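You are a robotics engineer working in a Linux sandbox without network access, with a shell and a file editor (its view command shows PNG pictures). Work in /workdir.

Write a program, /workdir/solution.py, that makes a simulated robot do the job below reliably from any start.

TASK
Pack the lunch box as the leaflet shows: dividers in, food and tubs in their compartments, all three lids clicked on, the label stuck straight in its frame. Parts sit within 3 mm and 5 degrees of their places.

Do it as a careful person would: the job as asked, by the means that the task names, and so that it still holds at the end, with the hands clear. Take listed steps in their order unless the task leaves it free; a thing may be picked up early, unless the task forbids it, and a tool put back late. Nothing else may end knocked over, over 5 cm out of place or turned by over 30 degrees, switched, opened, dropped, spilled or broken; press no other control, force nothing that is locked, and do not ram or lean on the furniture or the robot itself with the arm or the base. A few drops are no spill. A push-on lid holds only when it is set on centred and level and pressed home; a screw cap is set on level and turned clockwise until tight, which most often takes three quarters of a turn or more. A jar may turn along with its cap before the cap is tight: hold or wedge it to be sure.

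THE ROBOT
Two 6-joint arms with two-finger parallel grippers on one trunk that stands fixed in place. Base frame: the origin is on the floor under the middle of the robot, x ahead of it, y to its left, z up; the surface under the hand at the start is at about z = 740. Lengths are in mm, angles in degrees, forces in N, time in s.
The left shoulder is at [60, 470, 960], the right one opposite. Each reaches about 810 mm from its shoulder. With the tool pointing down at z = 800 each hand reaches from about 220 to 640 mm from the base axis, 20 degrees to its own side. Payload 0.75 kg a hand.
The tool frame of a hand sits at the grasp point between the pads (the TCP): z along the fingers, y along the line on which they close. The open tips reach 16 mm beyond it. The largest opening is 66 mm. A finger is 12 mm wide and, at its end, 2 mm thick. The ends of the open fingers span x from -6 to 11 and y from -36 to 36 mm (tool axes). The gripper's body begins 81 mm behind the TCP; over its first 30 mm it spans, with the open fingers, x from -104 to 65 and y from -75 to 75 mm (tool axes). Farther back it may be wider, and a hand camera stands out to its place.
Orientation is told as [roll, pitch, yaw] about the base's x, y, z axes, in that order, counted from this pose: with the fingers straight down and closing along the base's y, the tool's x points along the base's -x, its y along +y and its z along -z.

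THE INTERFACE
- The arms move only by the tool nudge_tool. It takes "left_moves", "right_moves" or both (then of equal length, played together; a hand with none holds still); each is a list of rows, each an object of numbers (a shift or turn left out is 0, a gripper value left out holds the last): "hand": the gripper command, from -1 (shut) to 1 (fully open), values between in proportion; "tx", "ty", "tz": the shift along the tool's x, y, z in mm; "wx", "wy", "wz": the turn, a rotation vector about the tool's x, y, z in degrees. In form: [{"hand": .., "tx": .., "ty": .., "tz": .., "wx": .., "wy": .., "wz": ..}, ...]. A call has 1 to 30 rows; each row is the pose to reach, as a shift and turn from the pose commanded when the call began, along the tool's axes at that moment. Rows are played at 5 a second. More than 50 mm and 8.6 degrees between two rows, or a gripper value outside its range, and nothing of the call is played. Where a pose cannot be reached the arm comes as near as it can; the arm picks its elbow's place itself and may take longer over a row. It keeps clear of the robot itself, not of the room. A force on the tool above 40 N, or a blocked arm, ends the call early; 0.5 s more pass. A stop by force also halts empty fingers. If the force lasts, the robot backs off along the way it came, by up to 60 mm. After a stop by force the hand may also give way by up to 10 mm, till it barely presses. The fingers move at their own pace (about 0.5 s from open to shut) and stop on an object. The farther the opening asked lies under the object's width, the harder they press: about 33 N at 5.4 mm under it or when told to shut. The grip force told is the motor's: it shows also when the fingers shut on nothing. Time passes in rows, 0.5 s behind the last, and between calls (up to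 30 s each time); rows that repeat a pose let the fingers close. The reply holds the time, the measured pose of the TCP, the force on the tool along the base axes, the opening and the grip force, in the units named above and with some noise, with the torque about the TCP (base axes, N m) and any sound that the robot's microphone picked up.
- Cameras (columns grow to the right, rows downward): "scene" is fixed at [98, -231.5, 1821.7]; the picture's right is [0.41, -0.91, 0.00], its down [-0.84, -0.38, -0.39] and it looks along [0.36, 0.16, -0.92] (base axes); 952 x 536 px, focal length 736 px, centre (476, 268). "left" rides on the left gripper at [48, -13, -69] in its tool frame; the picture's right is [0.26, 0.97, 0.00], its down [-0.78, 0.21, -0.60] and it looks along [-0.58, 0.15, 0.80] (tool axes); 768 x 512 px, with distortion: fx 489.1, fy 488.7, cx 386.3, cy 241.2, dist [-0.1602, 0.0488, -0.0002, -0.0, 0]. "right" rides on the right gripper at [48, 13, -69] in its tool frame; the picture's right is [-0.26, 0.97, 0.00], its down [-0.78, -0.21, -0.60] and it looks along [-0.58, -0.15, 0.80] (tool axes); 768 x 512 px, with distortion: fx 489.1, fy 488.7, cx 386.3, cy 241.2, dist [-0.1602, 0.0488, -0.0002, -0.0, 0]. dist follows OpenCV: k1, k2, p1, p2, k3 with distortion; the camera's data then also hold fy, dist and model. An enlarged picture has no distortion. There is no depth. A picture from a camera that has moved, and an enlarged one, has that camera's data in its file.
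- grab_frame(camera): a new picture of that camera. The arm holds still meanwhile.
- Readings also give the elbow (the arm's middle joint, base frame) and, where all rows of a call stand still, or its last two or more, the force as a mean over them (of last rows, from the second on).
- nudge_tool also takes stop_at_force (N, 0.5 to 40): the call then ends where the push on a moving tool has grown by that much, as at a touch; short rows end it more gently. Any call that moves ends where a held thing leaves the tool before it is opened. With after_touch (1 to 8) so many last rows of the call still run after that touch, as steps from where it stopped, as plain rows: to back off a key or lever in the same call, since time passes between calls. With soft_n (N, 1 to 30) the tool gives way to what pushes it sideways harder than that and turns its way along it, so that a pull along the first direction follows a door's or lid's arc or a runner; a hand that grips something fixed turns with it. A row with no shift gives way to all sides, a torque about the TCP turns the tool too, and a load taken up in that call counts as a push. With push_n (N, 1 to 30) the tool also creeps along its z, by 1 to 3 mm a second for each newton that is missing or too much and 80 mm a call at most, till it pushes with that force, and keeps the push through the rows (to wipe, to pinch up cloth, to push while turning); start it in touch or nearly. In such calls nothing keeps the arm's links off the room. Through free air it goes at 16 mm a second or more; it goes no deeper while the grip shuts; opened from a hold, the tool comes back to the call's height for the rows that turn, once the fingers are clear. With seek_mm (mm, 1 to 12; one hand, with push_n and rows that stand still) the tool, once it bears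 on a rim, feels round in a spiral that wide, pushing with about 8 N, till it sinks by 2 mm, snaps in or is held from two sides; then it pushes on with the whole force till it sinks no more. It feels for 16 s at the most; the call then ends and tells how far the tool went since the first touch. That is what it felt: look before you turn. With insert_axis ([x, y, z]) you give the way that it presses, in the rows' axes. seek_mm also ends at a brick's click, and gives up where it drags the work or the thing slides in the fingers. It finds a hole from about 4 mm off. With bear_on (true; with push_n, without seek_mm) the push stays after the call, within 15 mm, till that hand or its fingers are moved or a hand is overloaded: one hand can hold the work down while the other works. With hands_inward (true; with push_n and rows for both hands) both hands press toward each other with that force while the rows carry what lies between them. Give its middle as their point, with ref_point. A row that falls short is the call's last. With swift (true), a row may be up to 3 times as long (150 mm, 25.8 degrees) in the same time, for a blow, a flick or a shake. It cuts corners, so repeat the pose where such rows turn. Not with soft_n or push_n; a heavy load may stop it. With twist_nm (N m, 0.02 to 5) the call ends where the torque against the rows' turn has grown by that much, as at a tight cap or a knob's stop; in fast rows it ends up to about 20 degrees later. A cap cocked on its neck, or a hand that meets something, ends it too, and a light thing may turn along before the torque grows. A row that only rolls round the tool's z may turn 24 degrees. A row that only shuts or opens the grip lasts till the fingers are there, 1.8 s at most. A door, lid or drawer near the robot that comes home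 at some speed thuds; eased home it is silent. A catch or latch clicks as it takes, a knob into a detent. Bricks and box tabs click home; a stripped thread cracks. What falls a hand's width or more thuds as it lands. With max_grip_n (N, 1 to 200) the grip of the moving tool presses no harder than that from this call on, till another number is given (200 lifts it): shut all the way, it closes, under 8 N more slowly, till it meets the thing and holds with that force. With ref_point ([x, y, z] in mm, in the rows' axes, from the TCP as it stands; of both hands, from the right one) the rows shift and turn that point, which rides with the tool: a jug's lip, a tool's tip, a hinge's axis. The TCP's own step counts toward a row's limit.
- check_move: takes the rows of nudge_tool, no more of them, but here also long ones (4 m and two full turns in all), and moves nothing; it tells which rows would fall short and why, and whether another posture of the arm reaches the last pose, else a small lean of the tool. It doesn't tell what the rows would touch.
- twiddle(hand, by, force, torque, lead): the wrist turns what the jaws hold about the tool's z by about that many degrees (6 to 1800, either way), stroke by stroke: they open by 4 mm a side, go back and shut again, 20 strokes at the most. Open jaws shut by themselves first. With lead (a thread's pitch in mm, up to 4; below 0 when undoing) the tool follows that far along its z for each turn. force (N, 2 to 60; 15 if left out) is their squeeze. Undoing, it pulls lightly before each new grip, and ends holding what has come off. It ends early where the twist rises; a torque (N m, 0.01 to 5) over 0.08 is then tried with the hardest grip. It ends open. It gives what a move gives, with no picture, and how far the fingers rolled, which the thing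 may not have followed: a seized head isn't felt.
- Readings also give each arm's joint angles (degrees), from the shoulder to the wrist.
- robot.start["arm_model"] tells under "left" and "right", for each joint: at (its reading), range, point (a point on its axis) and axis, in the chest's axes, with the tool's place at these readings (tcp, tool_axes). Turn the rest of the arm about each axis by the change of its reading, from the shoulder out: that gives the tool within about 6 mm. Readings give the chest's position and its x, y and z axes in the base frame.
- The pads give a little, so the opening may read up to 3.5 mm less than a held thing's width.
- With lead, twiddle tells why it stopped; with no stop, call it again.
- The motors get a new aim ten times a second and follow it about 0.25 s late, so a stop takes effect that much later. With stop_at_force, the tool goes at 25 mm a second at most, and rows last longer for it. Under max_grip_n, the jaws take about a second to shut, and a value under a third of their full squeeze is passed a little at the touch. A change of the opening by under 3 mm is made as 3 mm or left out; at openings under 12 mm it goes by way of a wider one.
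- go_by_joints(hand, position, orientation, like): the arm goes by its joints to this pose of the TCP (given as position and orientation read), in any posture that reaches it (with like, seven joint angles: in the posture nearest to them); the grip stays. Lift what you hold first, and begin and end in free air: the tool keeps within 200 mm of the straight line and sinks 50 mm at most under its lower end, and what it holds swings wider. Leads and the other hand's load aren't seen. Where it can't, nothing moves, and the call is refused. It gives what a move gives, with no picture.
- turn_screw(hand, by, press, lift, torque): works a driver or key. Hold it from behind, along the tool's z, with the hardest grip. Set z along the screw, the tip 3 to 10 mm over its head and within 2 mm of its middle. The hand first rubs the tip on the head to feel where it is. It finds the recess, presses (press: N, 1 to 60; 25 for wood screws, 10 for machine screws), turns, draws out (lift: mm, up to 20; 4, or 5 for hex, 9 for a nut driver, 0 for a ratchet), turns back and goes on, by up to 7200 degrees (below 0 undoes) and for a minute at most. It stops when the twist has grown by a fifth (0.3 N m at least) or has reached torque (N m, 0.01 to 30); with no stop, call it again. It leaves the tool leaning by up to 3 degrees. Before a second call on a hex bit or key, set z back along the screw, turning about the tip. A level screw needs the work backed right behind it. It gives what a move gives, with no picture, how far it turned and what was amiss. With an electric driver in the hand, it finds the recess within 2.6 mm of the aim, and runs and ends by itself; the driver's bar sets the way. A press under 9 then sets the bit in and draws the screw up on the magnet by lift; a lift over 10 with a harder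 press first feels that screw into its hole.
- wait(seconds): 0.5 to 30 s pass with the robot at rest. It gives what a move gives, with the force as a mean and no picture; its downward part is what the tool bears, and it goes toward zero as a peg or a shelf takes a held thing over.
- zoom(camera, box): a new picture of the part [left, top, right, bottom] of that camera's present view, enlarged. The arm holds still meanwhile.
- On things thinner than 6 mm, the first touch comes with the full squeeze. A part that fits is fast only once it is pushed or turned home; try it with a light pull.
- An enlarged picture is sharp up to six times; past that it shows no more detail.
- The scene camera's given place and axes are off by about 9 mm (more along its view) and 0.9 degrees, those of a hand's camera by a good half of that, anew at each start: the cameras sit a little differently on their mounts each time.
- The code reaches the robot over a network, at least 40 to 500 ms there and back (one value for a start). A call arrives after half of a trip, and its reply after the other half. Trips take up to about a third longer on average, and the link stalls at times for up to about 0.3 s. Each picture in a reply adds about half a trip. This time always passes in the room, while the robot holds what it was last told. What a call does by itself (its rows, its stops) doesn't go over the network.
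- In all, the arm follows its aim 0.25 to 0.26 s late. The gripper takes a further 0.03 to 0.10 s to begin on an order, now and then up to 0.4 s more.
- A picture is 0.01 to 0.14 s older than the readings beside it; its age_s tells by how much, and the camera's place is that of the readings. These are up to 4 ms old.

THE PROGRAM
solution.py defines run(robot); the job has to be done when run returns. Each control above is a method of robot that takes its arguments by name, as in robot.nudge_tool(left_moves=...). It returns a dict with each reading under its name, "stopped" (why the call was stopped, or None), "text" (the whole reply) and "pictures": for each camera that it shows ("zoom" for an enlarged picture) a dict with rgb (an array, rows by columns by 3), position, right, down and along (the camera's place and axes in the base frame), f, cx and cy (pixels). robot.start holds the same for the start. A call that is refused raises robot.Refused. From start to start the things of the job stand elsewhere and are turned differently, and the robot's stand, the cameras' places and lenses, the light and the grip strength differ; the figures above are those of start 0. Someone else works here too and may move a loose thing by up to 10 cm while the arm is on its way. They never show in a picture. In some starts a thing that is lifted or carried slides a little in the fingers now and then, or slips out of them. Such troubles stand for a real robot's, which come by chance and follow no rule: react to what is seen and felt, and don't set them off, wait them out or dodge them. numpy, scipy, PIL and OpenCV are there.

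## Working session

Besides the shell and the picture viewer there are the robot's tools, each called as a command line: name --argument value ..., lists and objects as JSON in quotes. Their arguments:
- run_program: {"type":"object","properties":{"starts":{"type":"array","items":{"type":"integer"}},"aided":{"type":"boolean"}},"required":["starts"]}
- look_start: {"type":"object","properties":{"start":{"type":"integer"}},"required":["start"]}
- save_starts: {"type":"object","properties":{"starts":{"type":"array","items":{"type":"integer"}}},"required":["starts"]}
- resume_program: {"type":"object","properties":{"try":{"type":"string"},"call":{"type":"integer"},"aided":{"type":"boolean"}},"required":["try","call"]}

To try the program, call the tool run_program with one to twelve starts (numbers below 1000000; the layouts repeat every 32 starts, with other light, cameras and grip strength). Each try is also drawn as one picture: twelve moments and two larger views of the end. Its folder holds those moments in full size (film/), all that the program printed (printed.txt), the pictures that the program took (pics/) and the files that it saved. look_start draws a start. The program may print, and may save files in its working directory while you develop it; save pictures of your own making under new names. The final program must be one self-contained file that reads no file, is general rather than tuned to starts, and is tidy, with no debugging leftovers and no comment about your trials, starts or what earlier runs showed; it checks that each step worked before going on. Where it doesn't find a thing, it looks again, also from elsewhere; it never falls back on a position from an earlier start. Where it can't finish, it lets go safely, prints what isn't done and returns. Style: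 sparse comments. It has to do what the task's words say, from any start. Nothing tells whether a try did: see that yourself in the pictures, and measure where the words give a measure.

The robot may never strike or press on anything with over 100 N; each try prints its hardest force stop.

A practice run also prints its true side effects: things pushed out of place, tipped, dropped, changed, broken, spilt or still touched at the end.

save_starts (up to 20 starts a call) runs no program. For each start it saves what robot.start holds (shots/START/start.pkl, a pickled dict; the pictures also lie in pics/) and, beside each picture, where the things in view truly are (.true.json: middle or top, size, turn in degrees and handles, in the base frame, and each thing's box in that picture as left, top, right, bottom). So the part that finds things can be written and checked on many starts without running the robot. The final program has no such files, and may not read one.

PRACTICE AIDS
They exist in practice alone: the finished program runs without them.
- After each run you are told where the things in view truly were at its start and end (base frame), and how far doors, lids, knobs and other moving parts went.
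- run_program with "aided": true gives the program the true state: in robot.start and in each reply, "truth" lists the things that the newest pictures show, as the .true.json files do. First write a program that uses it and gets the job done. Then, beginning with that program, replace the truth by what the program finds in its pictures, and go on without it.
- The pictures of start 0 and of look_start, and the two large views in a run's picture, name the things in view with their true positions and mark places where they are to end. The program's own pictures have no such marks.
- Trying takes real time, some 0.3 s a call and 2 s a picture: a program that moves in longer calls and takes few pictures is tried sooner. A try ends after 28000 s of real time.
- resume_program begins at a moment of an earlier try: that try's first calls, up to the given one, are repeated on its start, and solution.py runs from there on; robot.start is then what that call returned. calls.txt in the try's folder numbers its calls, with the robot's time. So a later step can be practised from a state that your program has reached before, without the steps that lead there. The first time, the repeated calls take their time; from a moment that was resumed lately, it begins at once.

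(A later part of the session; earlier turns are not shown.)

```bash
cd /workdir; wc -l src/*.py dev/*.py; cat src/10_core.py src/20_arm.py
```

```text
   273 src/10_core.py
   221 src/20_arm.py
   218 src/30_calib.py
   205 src/40_things.py
   137 src/50_plan.py
   204 src/60_cell.py
   200 src/70_job.py
    66 dev/base0.py
    23 dev/cal0.py
    30 dev/cal1.py
    31 dev/cal2.py
    46 dev/fing.py
    28 dev/kin0.py
    89 dev/lib.py
     7 dev/m.py
     5 dev/see.py
    12 dev/servo_log.py
    16 dev/sheet.py
    25 dev/stiff.py
    15 dev/stiff2.py
    31 dev/surv.py
    32 dev/t_search.py
    72 dev/vis0.py
    65 dev/wrap.py
    13 dev/x_look.py
    12 dev/x_pack.py
    25 dev/x_servo.py
    50 dev/x_survey.py
  2151 total
"""Packs the lunch box: dividers, food, tubs, three lids and the label."""
import itertools

import cv2
import numpy as np
from scipy.ndimage import gaussian_filter1d, map_coordinates, maximum_filter1d

TABLE = 740.0
UP = np.array([0.0, 0.0, 1.0])
DOWNWARD = np.diag([-1.0, 1.0, -1.0])


class Failed(Exception):
    pass


class Mishap(Failed):
    """A step went wrong in a way that a new look and a new try may mend."""


def unit(v):
    v = np.asarray(v, float)
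    return v / (np.linalg.norm(v, axis=-1, keepdims=True) + 1e-12)


def norm(v):
    return float(np.linalg.norm(v))


def wrap(angle, period=360.0):
    return (angle + period / 2) % period - period / 2


def rot(vector):
    """Rotation matrix of a rotation vector in degrees."""
    return cv2.Rodrigues(np.radians(np.asarray(vector, float)))[0]


def rotvec(R):
    sine = np.array([R[2, 1] - R[1, 2], R[0, 2] - R[2, 0], R[1, 0] - R[0, 1]]) / 2
    angle = np.arctan2(norm(sine), (np.trace(R) - 1) / 2)
    if angle > 3.0:
        return np.degrees(cv2.Rodrigues(np.ascontiguousarray(R))[0].ravel())
    return np.degrees(angle) * unit(sine)


def rx(angle):
    return rot([angle, 0, 0])


def ry(angle):
    return rot([0, angle, 0])


def rz(angle):
    return rot([0, 0, angle])


def bearing(v):
    return float(np.degrees(np.arctan2(v[1], v[0])))


def heading(angle):
    return np.array([np.cos(np.radians(angle)), np.sin(np.radians(angle)), 0.0])


class Pose:
    def __init__(self, p=(0, 0, 0), R=np.eye(3)):
        self.p, self.R = np.array(p, float), np.array(R, float)

    def __mul__(self, other):
        return Pose(self.p + self.R @ other.p, self.R @ other.R)

    def __call__(self, points):
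        return np.asarray(points, float) @ self.R.T + self.p

    def inv(self):
        return Pose(-self.R.T @ self.p, self.R.T)

    def shifted(self, shift):
        return Pose(self.p + shift, self.R)

    def up(self, height):
        return self.shifted(UP * height)

    def nudged(self, x):
        """Shifted by x[:3] and turned about its own origin by x[3:], in the outer axes."""
        return Pose(self.p + x[:3], rot(x[3:6]) @ self.R)

    def to(self, other):
        return np.r_[other.p - self.p, rotvec(other.R @ self.R.T)]

    def toward(self, other, part):
        return self.nudged(self.to(other) * part)

    @property
    def yaw(self):
        return bearing(self.R[:, 0])

    @property
    def tilt(self):
        return float(np.degrees(np.arccos(np.clip(self.R[2, 2], -1, 1))))


def standing(x, y, z, yaw=0.0):
    return Pose([x, y, z], rz(yaw))


def solve(residual, x, sigma, mean=None, scale=None, rounds=4):
    """Gauss-Newton with a Gaussian prior and, given a scale, Cauchy weights. Returns x and the data's information."""
    x = np.array(x, float)
    mean = np.zeros(len(x)) if mean is None else mean
    prior = 1 / np.asarray(sigma, float) ** 2
    for _ in range(rounds):
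        r = residual(x)
        J = np.column_stack([(residual(x + step) - r) / 0.01 for step in 0.01 * np.eye(len(x))])
        dx = np.zeros(len(x))
        for _ in range(1 if scale is None else 4):
            w = np.ones(len(r)) if scale is None else 1 / (1 + ((r + J @ dx) / scale) ** 2)
            info = J.T @ (J * w[:, None])
            dx = -np.linalg.solve(info + np.diag(prior), J.T @ (w * r) + prior * (x - mean))
        x += dx
        if np.abs(dx).max() < 0.02:
            break
    return x, info


# ---------------------------------------------------------------- pictures

def told_pose(picture):
    u, _, vt = np.linalg.svd(np.array([picture["right"], picture["down"], picture["along"]], float).T)
    return Pose(picture["position"], u @ vt)


class View:
    """A picture with the calibrated pose of its camera."""

    def __init__(self, picture, pose, white=(1, 1, 1)):
        self.pose, self.white = pose, np.array(white, float)
        self.rgb = picture["rgb"].astype(np.float32) / np.float32(white)
        self.f = np.array([picture["f"], picture.get("fy", picture["f"])], float)
        self.centre = np.array([picture["cx"], picture["cy"]], float)
        self.dist = np.array(picture.get("dist", np.zeros(5)), float)
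        self.size = np.array(self.rgb.shape[1::-1])
        self.grey = self.rgb.mean(2)
        self.hidden = np.zeros(self.grey.shape, bool)
        self.brightness = self.table_brightness()

    def table_brightness(self):
        rgb = self.rgb[::4, ::4].reshape(-1, 3)
        level = rgb.mean(1)
        plain = (np.ptp(rgb, axis=1) < 0.15 * level) & (level > 0.5 * np.percentile(level, 85))
        return float(np.percentile(level[plain], 40)) if plain.sum() > 50 else float(np.percentile(level, 70))

    def hide(self, points, margin=3):
        """Marks what a convex body covers."""
        ahead = (points - self.pose.p) @ self.pose.R[:, 2] > 5
        if ahead.sum() > 2:
            hull = cv2.convexHull(np.int32(np.clip(np.round(self.project(points[ahead])), -9000, 9000)))
            cv2.fillConvexPoly(self.hidden.view(np.uint8), hull, 1)
            cv2.polylines(self.hidden.view(np.uint8), [hull], True, 1, int(2 * margin) + 1)

    def warp(self, r2):
        return 1 + r2 * (self.dist[0] + r2 * (self.dist[1] + r2 * self.dist[4]))

    def project(self, points, pose=None):
        pose = pose or self.pose
        local = (np.asarray(points, float) - pose.p) @ pose.R
        xy = local[..., :2] / np.maximum(local[..., 2:], 1.0)
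        return xy * self.warp(np.minimum((xy ** 2).sum(-1, keepdims=True), 2.0)) * self.f + self.centre

    def rays(self, uv):
        seen = xy = (np.asarray(uv, float) - self.centre) / self.f
        for _ in range(10):
            xy = seen / self.warp((xy ** 2).sum(-1, keepdims=True))
        return unit(np.concatenate([xy, np.ones_like(xy[..., :1])], -1) @ self.pose.R.T)

    def on_level(self, uv, z):
        rays = self.rays(uv)
        return self.pose.p + rays * (z - self.pose.p[2]) / np.minimum(rays[..., 2:], -0.05)

    def sample(self, image, uv, outside=np.nan):
        return map_coordinates(image, [uv[..., 1], uv[..., 0]], order=1, cval=outside)

    def shows(self, points, margin=3):
        uv = self.project(points)
        inside = ((uv >= margin) & (uv < self.size - 1 - margin)).all(-1)
        col, row = np.moveaxis(np.clip(np.round(uv), 0, self.size - 1).astype(int), -1, 0)
        return inside & ~self.hidden[row, col]

    def pixels_per_mm(self, point):
        return self.f[0] / max((point - self.pose.p) @ self.pose.R[:, 2], 20.0)

    def flat(self, image, centre, half, z, step):
        """The image as seen from above on the level z; rows run along x, columns along y."""
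        xs, ys = (c + np.arange(-h, h + step / 2, step) for c, h in zip(centre, np.broadcast_to(half, 2)))
        grid = np.stack(np.broadcast_arrays(xs[:, None], ys[None], z), -1)
        blur = step * self.pixels_per_mm(grid[len(xs) // 2, len(ys) // 2]) / 2.5
        if blur > 0.6:
            image = cv2.GaussianBlur(image, (0, 0), blur)
        top = cv2.remap(image, self.project(grid).astype(np.float32), None, cv2.INTER_LINEAR,
                        borderMode=cv2.BORDER_REPLICATE)
        return top, self.shows(grid, 1), grid

    def edges(self, image, outline, reach, least, pose=None):
        """Where the image falls, going outward, within reach pixels of each point of an outline."""
        points, outward, along = outline
        uv = self.project(points, pose)
        tangent = unit(self.project(points + 0.3 * along, pose) - uv)
        normal = tangent[:, ::-1] * [1, -1]
        normal *= np.where(((self.project(points + 0.3 * outward, pose) - uv) * normal).sum(1) < 0, -1, 1)[:, None]
        offsets = np.arange(-reach - 3, reach + 3.01, 0.5)
        line = uv[:, None] + offsets[None, :, None] * normal[:, None]
        profile = self.sample(image, line)
        unseen = np.isnan(profile) | (self.sample(self.hidden.view(np.uint8), line, 1) > 0)
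        fall = -2 * gaussian_filter1d(np.nan_to_num(profile), 1.5, axis=1, order=1)
        unseen = maximum_filter1d(unseen, 11, axis=1)
        fall[unseen] = 0
        peak = (fall > np.roll(fall, 1, 1)) & (fall >= np.roll(fall, -1, 1)) & (np.abs(offsets) <= reach)
        best = np.clip((fall * peak * (1 - 0.5 * (offsets / (reach + 1)) ** 2)).argmax(1), 1, len(offsets) - 2)
        k = np.arange(len(best))
        a, b, c = fall[k, best - 1], fall[k, best], fall[k, best + 1]
        found = peak[k, best] & (b > least) & (a > 0) & (c > 0)
        offset = offsets[best] + np.clip(0.25 * (a - c) / np.minimum(a - 2 * b + c, -1e-9), -0.5, 0.5)
        return found, uv + offset[:, None] * normal, normal, ~unseen[:, len(offsets) // 2]


def segment(start, end, outward, step):
    start, end = np.array(start, float), np.array(end, float)
    n = max(2, int(norm(end - start) / step) + 1)
    return np.stack([np.linspace(start, end, n), np.tile(outward, (n, 1)), np.tile(unit(end - start), (n, 1))])


def joined(parts):
    return np.concatenate(list(parts), 1)


def rectangle(a, b, z, corner, step):
    return joined([segment([corner - a, s * b, z], [a - corner, s * b, z], [0, s, 0], step) for s in (1, -1)]
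                  + [segment([s * a, corner - b, z], [s * a, b - corner, z], [s, 0, 0], step) for s in (1, -1)])


def circle(radius, z, n=60):
    outward = np.array([heading(a) for a in np.arange(n) * 360 / n])
    return np.stack([outward * radius + UP * z, outward, np.cross(UP, outward)])


def placed(pose, outline):
    return np.stack([pose(outline[0]), outline[1] @ pose.R.T, outline[2] @ pose.R.T])


def fit_edges(parts, sigma, reaches, x=None):
    """Fits parameters so that outlines meet the edges in pictures.

    Each part is (view, image, least step, outline as a function of the parameters). Returns the parameters,
    their information, how many points lie on an edge and how many are in sight.
    """
    x = np.zeros(len(sigma)) if x is None else x
    info, hits, in_sight = np.zeros((len(x), len(x))), 0, 0
    for reach in reaches:
        marks = [view.edges(image, outline(x), reach, least) for view, image, least, outline in parts]
        scale = max(0.6, reach / 5)

        def residual(y):
            return np.concatenate([((part[0].project(part[3](y)[0][ok]) - uv[ok]) * normal[ok]).sum(1)
                                   for part, (ok, uv, normal, _) in zip(parts, marks)]) / scale

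        in_sight = sum(int(mark[3].sum()) for mark in marks)
        if sum(mark[0].sum() for mark in marks) < 4:
            return x, 0 * info, 0, in_sight
        x, info = solve(residual, x, sigma, scale=1.0, rounds=2)
        hits = int((np.abs(residual(x)) < 2).sum())
    return x, info, hits, in_sight


# ---------------------------------------------------------------- arms

JOINTS = [0, 1, 3, 4, 5, 6]
# Half the play that friction leaves between a joint and its command, in degrees.
PLAY = np.array([0.27, 0.7, 0.48, 0.08, 0.18, 0.38])
READY = np.array([-15.0, -25.0, 113.0, 0.0, 92.0, 0.0])
ASIDE = READY - [40, 0, 0, 0, 0, 0]
OPENING = 66.0


class Arm:
    """One arm. Poses are true ones unless called told; joint angles are as read."""

    def __init__(self, robot, side):
        self.robot, self.side = robot, side
        model = robot.start["arm_model"][side]
        points = np.array(model["point"], float)
        self.sense = 1 if model["axis"][0][2] > 0 else -1
        self.shoulder = points[1] + np.round(robot.start["chest position"])
        self.upper, self.fore = norm(points[3] - points[1]), norm(points[5] - points[3])
        self.hand = norm(model["tcp"] - points[5])
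        elbow = points[3] - points[1]
        self.crook = np.degrees(np.arctan2(elbow @ heading(self.sense * model["at"][0]), elbow[2])) - model["at"][1]
        self.limits = np.array(model["range"], float)[JOINTS]
        self.offset = np.zeros(6)
        self.rise = 0.0
        self.read(robot.start)
        self.command = self.q.copy()
        self.told_mount = self.told(self.q).inv() * told_pose(robot.start["pictures"][side])
        self.mount = self.told_mount
        self.play = PLAY.copy()
        self.white = np.ones(3)
        self.gap = OPENING

    def told(self, q):
        swing = rz(self.sense * q[0])
        fore = swing @ ry(q[1] + q[2])
        R = fore @ rz(self.sense * q[3]) @ ry(q[4]) @ rz(self.sense * q[5])
        upper = swing @ ry(q[1] + self.crook)
        return Pose(self.shoulder + self.upper * upper[:, 2] + self.fore * fore[:, 2] + self.hand * R[:, 2], R)

    def told_joints(self, pose, near):
        """The joint angles nearest to near, and by how far the wrist stays inside the arm's reach."""
        wrist = pose.p - self.hand * pose.R[:, 2] - self.shoulder
        span = norm(wrist)
        spare = self.upper + self.fore - span
        span = np.clip(span, 50, self.upper + self.fore - 0.01)
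        lift = np.degrees(np.arccos((self.upper ** 2 + span ** 2 - self.fore ** 2) / (2 * self.upper * span)))
        bend = np.degrees(np.arccos((span ** 2 - self.upper ** 2 - self.fore ** 2) / (2 * self.upper * self.fore)))
        swing = bearing(wrist)
        shoulder = np.degrees(np.arctan2(norm(wrist[:2]), wrist[2])) - lift - self.crook
        elbow = bend + self.crook
        M = (rz(swing) @ ry(shoulder + elbow)).T @ pose.R
        options = []
        for s in (1, -1):
            roll = bearing(s * M[:2, 2])
            pitch = s * np.degrees(np.arccos(np.clip(M[2, 2], -1, 1)))
            spin = bearing(((rz(roll) @ ry(pitch)).T @ M)[:, 0])
            options.append(np.array([self.sense * swing, shoulder, elbow, self.sense * roll, pitch, self.sense * spin]))
        return min(options, key=lambda q: abs(wrap(q[3] - near[3]))), spare

    def forward(self, q):
        return self.told(q + self.offset).up(self.rise)

    def joints(self, pose, near=None, spare=8.0, margin=4.0):
        """Joint angles for a pose, or None where it is out of reach."""
        q, left = self.told_joints(pose.up(-self.rise), np.zeros(6) if near is None else near)
        q = q - self.offset
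        inside = (q > self.limits[:, 0] + margin) & (q < self.limits[:, 1] - margin)
        return q if left >= spare and inside.all() else None

    def read(self, reply):
        roll, pitch, yaw = reply[self.side + "_orientation"]
        pose = Pose(reply[self.side + "_position"], rz(yaw) @ ry(pitch) @ rx(roll) @ DOWNWARD)
        angles = np.array(reply[self.side + "_joint angles"], float)[JOINTS]
        self.q = self.told_joints(pose, angles)[0] if abs(angles[4]) > 8 else angles
        self.width = reply[self.side + "_width"]
        self.force = np.array(reply[self.side + "_ft_force"], float)
        self.reply = reply

    @property
    def pose(self):
        return self.forward(self.q)

    def play_at(self, q):
        """The shoulder's friction grows with its load."""
        wrist = self.upper * np.sin(np.radians(q[1] + self.crook)) + self.fore * np.sin(np.radians(q[1] + q[2]))
        return self.play * [1, 0.2 + 0.8 * abs(wrist) / 450, 1, 1, 1, 1]

    def send(self, commands, gap=None, **options):
        """Plays joint commands as rows. Returns whether all were played."""
        if gap is not None:
            self.gap = gap
        steps, last = [], self.command
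        for command in commands:
            change = self.told(last).to(self.told(command))
            n = int(max(norm(change[:3]) / 45, norm(change[3:]) / 8)) + 1
            steps += [last + (command - last) * k / n for k in range(1, n + 1)]
            last = command
        for first in range(0, len(steps), 30):
            base, rows = self.told(self.command).inv(), []
            for command in steps[first:first + 30]:
                step = base * self.told(command)
                row = dict(zip(("tx", "ty", "tz", "wx", "wy", "wz"), map(float, np.r_[step.p, rotvec(step.R)])))
                rows.append(row if gap is None else dict(row, hand=float(np.clip(2 * gap / OPENING - 1, -1, 1))))
            reply = self.robot.nudge_tool(**{self.side + "_moves": rows}, **options)
            self.read(reply)
            if reply["stopped"] or "out of reach" in reply["text"]:
                self.command = self.q.copy()
                return False
            self.command = steps[first:first + 30][-1].copy()
        return True

    def track(self, path, gap=None, free=True, **options):
        """Follows joint angles, leading each joint by its play. In free air the lead is checked against the readings."""
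        lead, last, commands = self.command - self.q, self.q, []
        lead = np.clip(lead, -self.play_at(last), self.play_at(last))
        for q in path:
            lead = lead + (np.sign(q - last) * self.play_at(q) - lead) * np.minimum(1, np.abs(q - last) / 0.06)
            commands.append(q + lead)
            last = q
        start = self.q
        done = self.send(commands, gap, **options)
        if done and free:
            play, lag = self.play_at(self.q), self.command - self.q
            sliding = (np.abs(self.q - start) > 0.1) & (np.abs(lead) > 0.9 * play)
            self.command = self.q + np.where(sliding, (lag + lead) / 2, np.clip(lag, -1.2 * play, 1.2 * play))
        return done

    def line(self, goal, speed=120.0, near=None):
        """Joint angles along a straight line, from here or from the posture near, easing in and out."""
        path, near = [], self.q if near is None else near
        start = self.forward(near)
        change = start.to(goal)
        for part in eased(max(norm(change[:3]) / speed, norm(change[3:]) / (speed / 4))):
            near = self.joints(start.nudged(change * part), near, 0.5, 0.0)
            if near is None:
                raise Failed("the %s hand can't reach along a straight line" % self.side)
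            path.append(near)
        return path

    def go(self, *goals, speed=120.0, gap=None, **options):
        path = []
        for goal in goals:
            path += self.line(goal, speed, path[-1] if path else None)
        return self.track(path, gap, **options)

    def arc(self, start, end, lift=0.0):
        """Joint angles along a way by the joints, on which the shoulder lifts by some degrees."""
        seconds = max(norm(self.forward(start).p - self.forward(end).p) / 200, np.abs(end - start).max() / 38, lift / 8)
        hump = lift * np.array([0, -1, 0, 0, 1, 0])
        return [start + (end - start) * part + hump * np.sin(np.pi * min(part, 1)) ** 0.6 for part in eased(seconds)]

    def swing(self, q, gap=None):
        return self.track(self.arc(self.q, q), gap)

    def settle(self, goal, within=0.8, point=(0, 0, 0), height=1.2, turn=0.8, tries=12):
        """Corrects in free air until a point of the tool is where the goal has it.

        Joints that have arrived are left in the middle of their play, where they keep still.
        """
        target = self.joints(goal, self.q, 0.5, 0.0)
        if target is None:
            raise Failed("the %s hand can't reach its place" % self.side)
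        stuck = np.zeros(6)
        for k in range(tries + 1):
            start, play, at = self.q, self.play_at(self.q), self.pose(point)
            error, slack = goal(point) - at, 1 + 0.07 * k
            if max(norm(error[:2]) / within, abs(error[2]) / height, norm(self.pose.to(goal)[3:]) / turn) <= slack:
                return True
            if k == tries:
                return False
            J = np.column_stack([(self.forward(start + step)(point) - at) / 0.01 for step in 0.01 * np.eye(6)])
            miss = target - start
            miss[3:] *= np.abs(miss[3:]) > 0.6 * turn
            rest = error - J @ miss
            miss[:3] += np.linalg.solve(J[:, :3].T @ J[:, :3] + 2 * np.eye(3), J[:, :3].T @ rest)
            effect = np.linalg.norm(J * np.array([1 / within, 1 / within, 1 / height])[:, None], axis=0)
            sense = np.sign(miss) * (np.abs(miss) * np.maximum(effect, 1 / turn) > 0.4)
            lead = np.maximum(sense * (self.command - start) + 0.25 * play * (stuck == sense), 0.6 * play)
            self.send([start + 0.8 * miss * np.abs(sense) + sense * np.minimum(lead, 2.2 * play)])
            stuck = sense * (sense * (self.q - start) < 0.3 * np.abs(miss))

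    def feel_play(self):
        """Measures the joints' play by moving them to and fro."""
        home, lags = self.command.copy(), []
        for sense in (1, -1, 1):
            goal = home + sense * 2.0 * np.array([1, -1, 1, 1, -1, 1])
            self.send([self.command + (goal - self.command) * part for part in np.linspace(0.1, 1, 10)])
            lags.append(self.command - self.q)
        first = (lags[0] + lags[2]) / 2
        felt = np.abs(first - lags[1]) / 2 / (self.play_at(self.q) / self.play)
        self.play = np.clip(0.7 * felt + 0.3 * PLAY, 0.5 * PLAY, 1.8 * PLAY)
        self.command = self.command - (first + lags[1]) / 2

    def set_gap(self, gap, force=200.0):
        """Opens or shuts the fingers while the arm holds still."""
        self.relax()
        self.send([self.command], gap, max_grip_n=force)
        return self.width

    def relax(self):
        self.send([self.q.copy()])

    def picture(self):
        picture = self.robot.grab_frame(camera=self.side)["pictures"][self.side]
        if abs(self.q[4]) > 8:
            self.q = self.told_joints(told_pose(picture) * self.told_mount.inv(), self.q)[0]
        return picture


def eased(seconds):
    """Parts of a way, one a row, for a move that would take this long at its top speed."""
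    if seconds <= 0.2:
        return np.array([1.0]) if seconds < 0.05 else np.array([0.7, 1.0])
    ramp = [0.3, 0.65] if seconds > 0.6 else [0.5]
    tail = [0.7, 0.42, 0.2, 0.07] if seconds > 0.6 else [0.5, 0.15]
    steps = np.array(ramp + [1.0] * max(0, int(np.ceil(5 * seconds - sum(ramp) - sum(tail)))) + tail)
    return np.cumsum(steps) / steps.sum()
```

```bash
cd /workdir; cat src/30_calib.py src/40_things.py
```

```text
# ---------------------------------------------------------------- calibration

BOX = np.array([123.0, 88.5, 50.0])
RIM = rectangle(BOX[0], BOX[1], BOX[2], 12, 4)


def finger_outline():
    """The edges of the open fingers' last 30 mm that the hand's camera sees against the room, in tool axes."""
    parts, y = [], OPENING / 2
    for s in (-1, 1):
        parts.append(segment([-2.15, s * (y + 0.27), 14], [-11.27, s * (y + 2.71), -12], [-1, 0, 0], 2))
        parts.append(segment([0, s * (y + 0.08), 16], [5, s * (y + 0.08), 16.42], [0, 0, 1], 1))
        parts.append(segment([8.88, s * (y + 2.39), 14], [14.18, s * (y + 13.9), -12], [0.3, s, 0], 2))
    return joined(parts)


def signed_distance(mask):
    mask = mask.astype(np.uint8)
    return cv2.distanceTransform(1 - mask, cv2.DIST_L2, 5) - cv2.distanceTransform(mask, cv2.DIST_L2, 5)


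def dark_mask(view):
    level = cv2.blur(view.rgb.max(2), (3, 3))
    return cv2.dilate((level < 0.27 * np.percentile(level, 80)).astype(np.uint8), np.ones((5, 5))) > 0


def best_shifts(view, image, outline, reach, turn, count=1):
    """The poses of the camera that best lay an outline on the picture's edges, by trying all."""
    smooth = cv2.GaussianBlur(image, (0, 0), 3.5)
    clear = cv2.erode((~view.hidden).astype(np.uint8), np.ones((11, 11)), borderValue=0)
    clear[[0, -1]] = clear[:, [0, -1]] = 0
    grad = [cv2.Sobel(smooth, cv2.CV_32F, 1 - k, k) * clear for k in (0, 1)]
    cap = np.percentile(np.hypot(*grad), 98.5)
    shifts = np.array(list(itertools.product(np.arange(-reach, reach + 1, 4), repeat=2)))
    found = []
    for roll, ahead in itertools.product(np.arange(-turn, turn + 0.1, 1.5), np.array([-1.5, 0, 1.5]) * turn):
        pose = view.pose * Pose([0, 0, ahead], rz(roll))
        uv = view.project(outline[0], pose)
        normal = view.edges(image, outline, 1, 0, pose)[2]
        col, row = np.moveaxis(np.clip(np.round(uv + shifts[:, None]), 0, view.size - 1).astype(int), -1, 0)
        score = np.clip(-grad[0][row, col] * normal[:, 0] - grad[1][row, col] * normal[:, 1], -cap / 2, cap).sum(1)
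        du, dv = np.degrees(shifts[score.argmax()] / view.f)
        found.append((score.max(), pose * Pose(R=rot([dv, -du, 0]))))
    return [pose for _, pose in sorted(found, key=lambda entry: -entry[0])[:count]]


def fit_camera(view, image, outline, least, reaches, sigma):
    """The camera's pose from known edges: pose, information, points on an edge, points in sight."""
    start = view.pose
    x, info, hits, in_sight = fit_edges(
        [(view, image, least, lambda y: placed(start * start.nudged(y).inv(), outline))], sigma, reaches)
    return start.nudged(x), info, hits, in_sight


def rim_outline(box, eye):
    """The rim's outer edge, less the sides that are seen from outside and so have no clear edge."""
    rim = placed(box, RIM)
    return rim[:, ((eye - rim[0]) * rim[1]).sum(1) < 0]


def softened(info, shift, turn):
    """A square root of a pose's information, given that the pose itself is only known so well."""
    floor = np.diag(np.repeat([shift, turn], 3) ** 2)
    return np.linalg.cholesky(np.linalg.inv(np.linalg.inv(info + 1e-6 * np.eye(6)) + floor)).T


def table_tint(view, box):
    """The camera's colour cast, from the grey table round the box."""
    points = box(joined(rectangle(BOX[0] + d, BOX[1] + d, 0, 0, 4) for d in (20, 35, 50, 70))[0])
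    uv = view.project(points[view.shows(points)])
    colours = np.column_stack([view.sample(view.rgb[..., k], uv) for k in range(3)])
    colours = colours[(colours.max(1) > 0.45 * np.percentile(colours.max(1), 75)) & (colours.min(1) < 245)]
    tints = colours / colours.mean(1, keepdims=True)
    tint = np.median(tints, 0)
    for _ in range(4):
        distance = np.abs(tints - tint).max(1)
        tint = np.median(tints[distance <= np.percentile(distance, 50)], 0)
    return tint * view.white / np.mean(tint * view.white)


def sight_rim(view, box, reach=0, turn=0.0):
    """Where the camera is if the box stands as given: pose and information, or None."""
    outline, start, best = rim_outline(box, view.pose.p), view.pose, (0, None)
    for guess in best_shifts(view, view.grey, outline, reach, turn, 4) if reach else [start]:
        view.pose = guess
        view.pose = fit_camera(view, view.grey, outline, 3, (12, 6), [6, 6, 6, 1.2, 1.2, 1.2])[0]
        pose, info, hits, in_sight = fit_camera(view, view.grey, outline, 3, (4, 2), [15, 15, 15, 3, 3, 3])
        if hits > max(35, 0.75 * in_sight, best[0]):
            best = (hits, (pose, info))
    view.pose = start
    return best[1]


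class Calibration:
    """Joint offsets, camera mounts and the box's pose, from pictures of the box's rim and of the fingers."""
    ARM_SIGMA = [1.5, 0.3, 0.3, 2.5, 2.0, 3.0, 1.0, 6, 6, 6, 0.7, 0.7, 0.7]

    def __init__(self, arms, box):
        self.arms, self.box = arms, box
        self.first_box = box
        self.x = np.zeros(29)
        self.sightings, self.mounts, self.tints = {}, {}, {}

    def apply(self, x):
        for arm, part in zip(self.arms, (x[:13], x[13:26])):
            arm.offset, arm.rise, arm.mount = part[:6], part[6], arm.told_mount.nudged(part[7:])
        self.box = self.first_box.nudged(np.r_[x[26:28], 0, 0, 0, x[28]])

    def errors(self, x):
        self.apply(x)
        errors = []
        for (arm, _), (q, seen, axes, weight) in self.sightings.items():
            error = seen.to(self.box.inv() * arm.forward(q) * arm.mount)
            errors.append(weight @ np.r_[axes @ error[:3], axes @ error[3:]])
        return np.array(errors + [weight @ seen.to(arm.mount) for arm, (seen, weight) in self.mounts.items()])

    def update(self):
        self.x = solve(lambda x: self.errors(x).ravel(), self.x, 2 * self.ARM_SIGMA + [20, 20, 2], scale=3.0)[0]
        self.apply(self.x)

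    def see_fingers(self, arm, pictures):
        """The fingers are what stays dark in all pictures."""
        view, outline = View(pictures[0], arm.told_mount), finger_outline()
        level = np.max([picture["rgb"].max(2) for picture in pictures], 0).astype(np.float32)
        cut = 0.55 * np.percentile(level, 80)
        distance, sigma = signed_distance(cv2.blur(level, (3, 3)) < cut), [6, 6, 6, 0.7, 0.7, 0.7]
        x = np.zeros(6)
        for scale in (40.0, 10.0, 3.0):
            x = solve(lambda y: view.sample(distance, view.project(outline[0], arm.told_mount.nudged(y)), 0) / scale,
                      x, sigma, scale=1.0, rounds=8)[0]
        view.pose = arm.told_mount.nudged(x)
        pose, info, hits, _ = fit_camera(view, -np.minimum(level, 1.25 * cut), outline, 4, (5, 3, 2), sigma)
        if hits < 0.7 * outline.shape[1]:
            raise Failed("the %s hand's camera doesn't make out the fingers" % arm.side)
        self.mounts[arm] = (pose, softened(info, 0.1, 0.07))

    def see_box(self, arm, key, q, picture, reach, turn):
        view = View(picture, arm.forward(q) * arm.mount)
        view.hidden = dark_mask(view)
        seen = sight_rim(view, self.box, reach, turn)
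        self.sightings.pop((arm, key), None)
        if seen:
            self.tints[arm, key] = table_tint(View(picture, seen[0]), self.box)
            self.sightings[arm, key] = (q, self.box.inv() * seen[0], self.box.R, softened(4 * seen[1], 0.25, 0.08))

    def fit(self, arm, shots):
        """Returns how many of the pictures agree with the result."""
        self.see_fingers(arm, [picture for _, picture in shots])
        self.update()
        for reach, turn in ((108, 7.5), (40, 3.0), (0, 0)):
            for key, (q, picture) in enumerate(shots):
                self.see_box(arm, key, q, picture, reach, turn)
            self.update()
        tints = sorted((tint for key, tint in self.tints.items() if key[0] is arm), key=lambda tint: tint[0] / tint[2])
        arm.white = tints[len(tints) // 3] if tints else arm.white
        errors = np.linalg.norm(self.errors(self.x), axis=1)
        return sum(key[0] is arm and error < 7 for key, error in zip(self.sightings, errors))

    def stations(self, arm, count):
        """Postures that show the box and between them tell most about the arm."""
        def camera(q, x):
            return arm.told(q + x[:6]) * arm.told_mount.nudged(x[6:])

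        options, target = [], self.box.p + UP * 40
        outward = bearing(target - arm.shoulder)
        for turn, pitch, roll, distance in itertools.product((-120, -80, -40, 0, 40, 80, 120), (-35, -15, 5, 25),
                                                             (-22, 0, 22), (230, 300, 380, 450)):
            R = rz(outward + turn) @ ry(pitch) @ rx(roll) @ DOWNWARD
            sight = R @ arm.told_mount.R @ unit([0, -0.2, 1])
            tool = Pose(target - distance * sight - R @ arm.told_mount.p, R)
            q = arm.joints(tool, None, 20, 12)
            if q is None or q[4] < 25 or tool.p[2] < TABLE + 150 or tool.p[0] > self.box.p[0] + 90:
                continue
            if sight[2] > -0.56 or norm(tool.p[:2] - arm.shoulder[:2]) < 200:
                continue
            base = camera(q, np.zeros(12))
            J = np.column_stack([base.to(camera(q, step)) / 0.01 for step in 0.01 * np.eye(12)])
            options.append((q, J * np.repeat([1, 4], 3)[:, None] * 230 / distance))
        info, chosen = np.diag(1 / np.delete(self.ARM_SIGMA, 6) ** 2), []
        for _ in range(min(count, len(options))):
            best = max(range(len(options)), key=lambda k: np.linalg.slogdet(info + options[k][1].T @ options[k][1])[1])
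            q, J = options.pop(best)
            info += J.T @ J
            chosen.append(q)
        return sorted(chosen, key=lambda q: q[5])

    def run(self, arm, count=7):
        shots = []
        for q in self.stations(arm, count):
            arm.swing(q, gap=OPENING)
            if not shots:
                arm.feel_play()
            arm.relax()
            picture = arm.picture()
            shots.append((arm.q, picture))
        return self.fit(arm, shots) >= count - 2


def find_box(view):
    """The box in a wide view: an evenly bright rectangle of its size with darker ground all round."""
    step = 3.0
    top, seen, grid = view.flat(view.grey, (430, -100), (330, 480), TABLE + BOX[2], step)
    top = np.log(top + 5)
    ground = np.median(top[seen & (top > np.percentile(top[seen], 45))])
    rough = np.abs(top - cv2.medianBlur(top, 5))
    top = np.clip(top - ground, -0.1, 0.45)
    offsets = np.stack(np.meshgrid(*[np.arange(-56, 57) * step] * 2, 0, indexing="ij"), -1)[:, :, 0]
    best = (-np.inf, None)
    for yaw in range(-90, 90, 3):
        beyond = (np.abs(offsets @ rz(yaw))[..., :2] - BOX[:2]).max(-1)
        inner, band, outer = (np.float32(m / m.sum()) for m in
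                              (beyond < -25, (beyond < 0) & (beyond >= -9), (beyond > 3) & (beyond < 20)))
        score = cv2.filter2D(top, -1, (inner + band) / 2 - outer) - 12 * cv2.filter2D(rough, -1, inner)
        if score.max() > best[0]:
            best = (score.max(), standing(*grid.reshape(-1, 3)[score.argmax(), :2], TABLE, yaw))
    return best[1] if best[0] > 0.05 else None


# ---------------------------------------------------------------- things

FLOOR = 3.0
TRAY = np.array([144.0, 84.5, 12.0])
LYING = np.array([6.0, 6.0, 0.01, 0.01, 0.01, 8.0])


def block(xs, ys, zs):
    return np.array(list(itertools.product(xs, ys, zs)), float)


def turned(*rings):
    return np.vstack([circle(radius, z, 48)[0] for radius, z in rings])


def lump(a, b, height, power, upright):
    """A superellipsoid."""
    ring = circle(1, 0, 48)[0]
    ring = ring / (np.abs(ring) ** power).sum(1, keepdims=True) ** (1 / power) * [a, b, 0]
    return np.vstack([ring * (1 - abs(t) ** upright) ** (1 / upright) + UP * (1 + t) * height / 2
                      for t in np.sin(np.linspace(-1.45, 1.45, 13))])


def silhouette(hull, eye, step):
    """The outline of a convex body, seen from a place."""
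    middle = hull.mean(0)
    sight = unit(middle - eye)
    side = unit(np.cross(sight, [0.3, 0.9, 0.1]))
    flat = (hull - eye) @ np.array([side, np.cross(sight, side)]).T * (norm(middle - eye) / ((hull - eye) @ sight))[:, None]
    order = cv2.convexHull(np.float32(flat), returnPoints=False).ravel()
    order = np.r_[order, order[0]]
    way = np.r_[0, np.cumsum(np.linalg.norm(np.diff(flat[order], axis=0), axis=1))]
    marks = np.arange(step / 2, way[-1], step)
    points = np.column_stack([np.interp(marks, way, hull[order, k]) for k in range(3)])
    along = unit(np.diff(hull[order], axis=0))[np.searchsorted(way, marks) - 1]
    outward = unit(np.cross(along, points - eye))
    outward *= np.sign(((points - middle) * outward).sum(1))[:, None]
    return np.stack([points, outward, np.cross(unit(points - eye), outward)])


class Kind:
    """A convex shape that stands on its origin and is gripped across its y.

    colour: red against the table's brightness, green over red and blue over red, then how far each of these and its
    mottling may stray. channels: the mix of colours in which it
    is brighter than its ground, by at least contrast. marks: edges to use in place of its silhouette. rough: how far
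    its true outline strays, in mm.
    """

    def __init__(self, name, hull, colour=None, channels=(0, 0, -1), contrast=0.2, marks=None, rough=1.0,
                 round=False, squeeze=200.0, hold=14.0):
        self.name, self.hull, self.colour, self.channels, self.contrast = name, hull, colour, channels, contrast
        self.marks, self.rough, self.round, self.squeeze, self.hold = marks, rough, round, squeeze, hold
        self.half, self.height = hull[:, :2].max(0), hull[:, 2].max()
        self.corner = 0.0 if len(hull) == 8 else self.half[1] * (1.0 if round else 0.6)
        self.level = self.height / 2 if marks is None else marks[0, 0, 2]

    def outline(self, pose, eye):
        """In the thing's own axes."""
        if self.marks is not None:
            return self.marks
        return silhouette(self.hull, pose.inv()(eye), 1.0 + self.half[0] / 60)

    def image(self, rgb, brightness):
        return rgb @ np.float32(self.channels) / np.float32(brightness * self.contrast)

    def likeness(self, view, pose):
        """How well the colour at a pose suits this kind, from 0 to 1."""
        ring = circle(1, 0, 16)[0] * np.r_[self.half, 0]
        points = pose(np.vstack([ring * part for part in (0.5, 0.6, 0.7)]) + UP * 0.85 * self.height)
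        uv = view.project(points[view.shows(points)])
        if self.colour is None or len(uv) < 8:
            return float(self.colour is None)
        colours = np.array([view.sample(view.rgb[..., k], uv) for k in range(3)]) + 3
        r, g, b = np.median(colours, 1)
        mottle = np.divide(*np.percentile(colours.sum(0), (85, 15)))
        miss = np.log(np.array([r / view.brightness, g / r, b / r, mottle]) / (*self.colour[0], 1)) / self.colour[1]
        return float(np.exp(-0.5 * miss @ miss))


class Divider(Kind):
    """Known by its bright top face and its ends."""

    def __init__(self, name, length):
        a = length / 2
        super().__init__(name, block((-a, a), (-1.5, 1.5), (0, 40)), ((0.6, 0.39, 0.23), (0.6, 0.35, 0.6, 9)), (1, -1, 0),
                         0.1, rectangle(a, 1.5, 40, 0.7, 2.5), hold=28)

    def outline(self, pose, eye):
        sides = silhouette(self.hull, pose.inv()(eye), 1.5)
        return joined([self.marks, sides[:, (np.abs(sides[0, :, 0]) > self.half[0] - 0.01) & (sides[0, :, 2] > 5)]])


def frame_marks(a, b, z):
    inner = rectangle(a - 2, b - 2, z, 2, 2)
    inner[1] *= -1
    return joined([rectangle(a, b, z, 2, 2), inner])


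LONG = Divider("long divider", 239)
SHORT = Divider("short divider", 170)
CROQUETTE = Kind("croquette", lump(34, 25, 30, 2.8, 2.7), ((1.11, 0.57, 0.19), (0.4, 0.25, 0.6, 2)), rough=3, squeeze=4.5)
RIB = Kind("rib", lump(30, 19.5, 28, 3.5, 3.5), ((0.44, 0.53, 0.49), (0.5, 0.4, 0.5, 3)), rough=2, squeeze=4.5)
BITE = Kind("chicken bite", lump(17.7, 17.7, 28, 2, 2.7), ((0.82, 0.48, 0.21), (0.4, 0.25, 0.6, 2)), rough=3, round=True,
            squeeze=4.5)
ROLL = Kind("rice roll", turned((18.5, 0), (18.5, 22)), ((1.38, 1, 1), (0.3, 0.1, 0.12, 1.5)), (0, 0, 1),
            marks=circle(17.7, 22, 80), round=True, squeeze=4.5, hold=15)
RADISH = Kind("radish tub", turned((22, 0), (25, 30)), ((1.45, 1.05, 0.94), (0.3, 0.1, 0.2, 0.3)), (0, 1, -1), 0.08, circle(24.8, 30, 100), round=True,
              squeeze=8.0, hold=22)
SAUCE = Kind("sauce tub", turned((22, 0), (25, 30)), ((0.64, 0.36, 0.28), (0.5, 0.35, 0.5, 1)), (1, -0.5, -0.5), 0.1, circle(24.8, 30, 100), round=True, squeeze=8.0, hold=22)
TUB_LID = Kind("tub lid", turned((29, 0), (29, 11)), ((1.03, 1, 1), (0.25, 0.06, 0.08, 0.2)), (-0.33, -0.34, -0.33), 0.025,
               rough=1.5, round=True, squeeze=12.0, hold=8)
BIG_LID = Kind("big lid", block((-126, 126), (-91.5, 91.5), (0, 12)), None, (0.33, 0.34, 0.33), 0.12, frame_marks(32, 42, 12))
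LABEL = Kind("label", block((-25, 25), (-35, 35), (0, 0.2)), ((1.43, 1, 1), (0.35, 0.12, 0.15, 9)), (1, 0, 0),
             marks=rectangle(25, 35, 0, 1.5, 1.5))
LUNCH_BOX = Kind("box", block((-123, 123), (-88.5, 88.5), (0, 50)), None, (0.33, 0.34, 0.33), 0.08, RIM)


class Thing:
    """Its place is in the box's axes; so is its seat, once it lies in the box."""

    def __init__(self, kind, x=0.0, y=0.0, z=FLOOR, yaw=0.0):
        self.kind, self.place = kind, standing(x, y, z, yaw)
        self.box = self.seat = None
        self.done = False

    @property
    def pose(self):
        return self.box.pose * self.seat if self.box else self.seat

    def put(self, pose, box=None):
        self.box, self.seat = box, box.pose.inv() * pose if box else pose


def search(view, kind, centre, half, floor, yaw=0.0, turn=90.0):
    """Likely poses of a thing that stands within a rectangle of the table, each with a score of at most 1."""
    step, found, eye = 1.5, [], view.pose.p
    half = np.broadcast_to(half, 2)
    counts = np.ceil(half / 90).astype(int)
    tile = half / counts
    reach = int(norm(kind.half) / step) + 16
    yaws = [0] if kind.round else yaw + np.linspace(-turn, turn, 2 * int(turn * kind.half.max() / kind.rough / 130) + 3)
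    image = kind.image(view.rgb, view.brightness)
    for index in itertools.product(*map(range, counts)):
        middle = np.r_[centre[:2] - half + (2 * np.array(index) + 1) * tile, floor + kind.level]
        top, seen, grid = view.flat(image, middle[:2], tile + reach * step, middle[2], step)
        seen = np.float32(cv2.erode(seen.view(np.uint8), np.ones((3, 3))))
        if not seen.any():
            continue
        blur = max(0.8, 0.6 * kind.rough)
        slope = np.stack(np.gradient(cv2.GaussianBlur(top, (0, 0), blur)))
        slope *= seen / (np.hypot(*slope) + 0.2 / blur)
        best, best_yaw = np.zeros(top.shape), np.zeros(top.shape)
        for angle in yaws:
            pose = standing(*middle[:2], floor, angle)
            outline = placed(pose, kind.outline(pose, eye))
            points, beside, ahead = (eye + (p - eye) * (middle[2] - eye[2]) / (p[:, 2:] - eye[2])
                                     for p in (outline[0], outline[0] + outline[1], outline[0] + outline[2]))
            outward = np.cross(unit(ahead - points), UP)
            outward *= np.sign(((beside - points) * outward).sum(1))[:, None]
            ends = np.abs(outline[1] @ pose.R[:, 0]) > 0.5
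            weight = (1 + ends * len(ends) / max(1, ends.sum()) * isinstance(kind, Divider))
            kernel = np.zeros((3, 2 * reach + 1, 2 * reach + 1), np.float32)
            cells = tuple(np.clip(np.round((points - middle)[:, :2] / step).astype(int) + reach, 0, 2 * reach).T)
            for layer, values in zip(kernel, (-outward[:, 0], -outward[:, 1], 1)):
                np.add.at(layer, cells, values * weight / weight.sum())
            score = sum(cv2.filter2D(slope[k], -1, kernel[k]) for k in (0, 1))
            score /= np.sqrt(np.maximum(cv2.filter2D(seen, -1, kernel[2]), 0.2))
            best_yaw[score > best] = angle
            best = np.maximum(best, score)
        peaks = (best == cv2.dilate(best, np.ones((7, 7)))) & (best > 0.15)
        for i, j in np.argwhere(peaks[reach:-reach, reach:-reach]) + reach:
            pose = standing(*grid[i, j, :2], floor, best_yaw[i, j])
            found.append((best[i, j] * kind.likeness(view, pose) ** 0.5, pose))
    return sorted(found, key=lambda entry: -entry[0])


def fit_pose(kind, pose, views, sigma=LYING, reach=5.0, pivot=None):
    """Lays a thing's outline on the pictures; sigma is in the axes of the pivot, or else the thing's own.

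    Returns the pose, the share of the outline in sight that lies on an edge, and the share in sight.
    """
    pivot = pivot or pose
    rest = pivot.inv() * pose

    def moved(x):
        return pivot * Pose(x[:3], rot(x[3:6])) * rest

    def grown(outline, x):
        return placed(moved(x), np.stack([outline[0] + x[6] * outline[1], outline[1], outline[2]]))

    scale = max(view.pixels_per_mm(pose.p) for view in views)
    images = [cv2.GaussianBlur(kind.image(view.rgb, view.brightness), (0, 0), max(0.5, 0.2 * kind.rough * scale))
              for view in views]
    sigma = np.r_[sigma[:3], np.multiply(sigma[3:], 0.001 if kind.round else 1), 0.1 * kind.rough]
    x, least = np.zeros(7), 0.3 / max(1.0, 0.25 * kind.rough * scale)
    for mm in (reach, max(reach / 2, kind.rough), kind.rough, kind.rough):
        outlines = [kind.outline(moved(x), view.pose.p) for view in views]
        parts = [(view, image, least, lambda y, outline=outline: grown(outline, y))
                 for view, image, outline in zip(views, images, outlines)]
        x, _, hits, in_sight = fit_edges(parts, sigma, [max(2.0, round(mm * scale))], x)
    dbg('      fit', kind.name, x, hits, in_sight) if globals().get('VERBOSE') else 0
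    return moved(x), hits / max(in_sight, 10), in_sight / sum(outline.shape[1] for outline in outlines)
```

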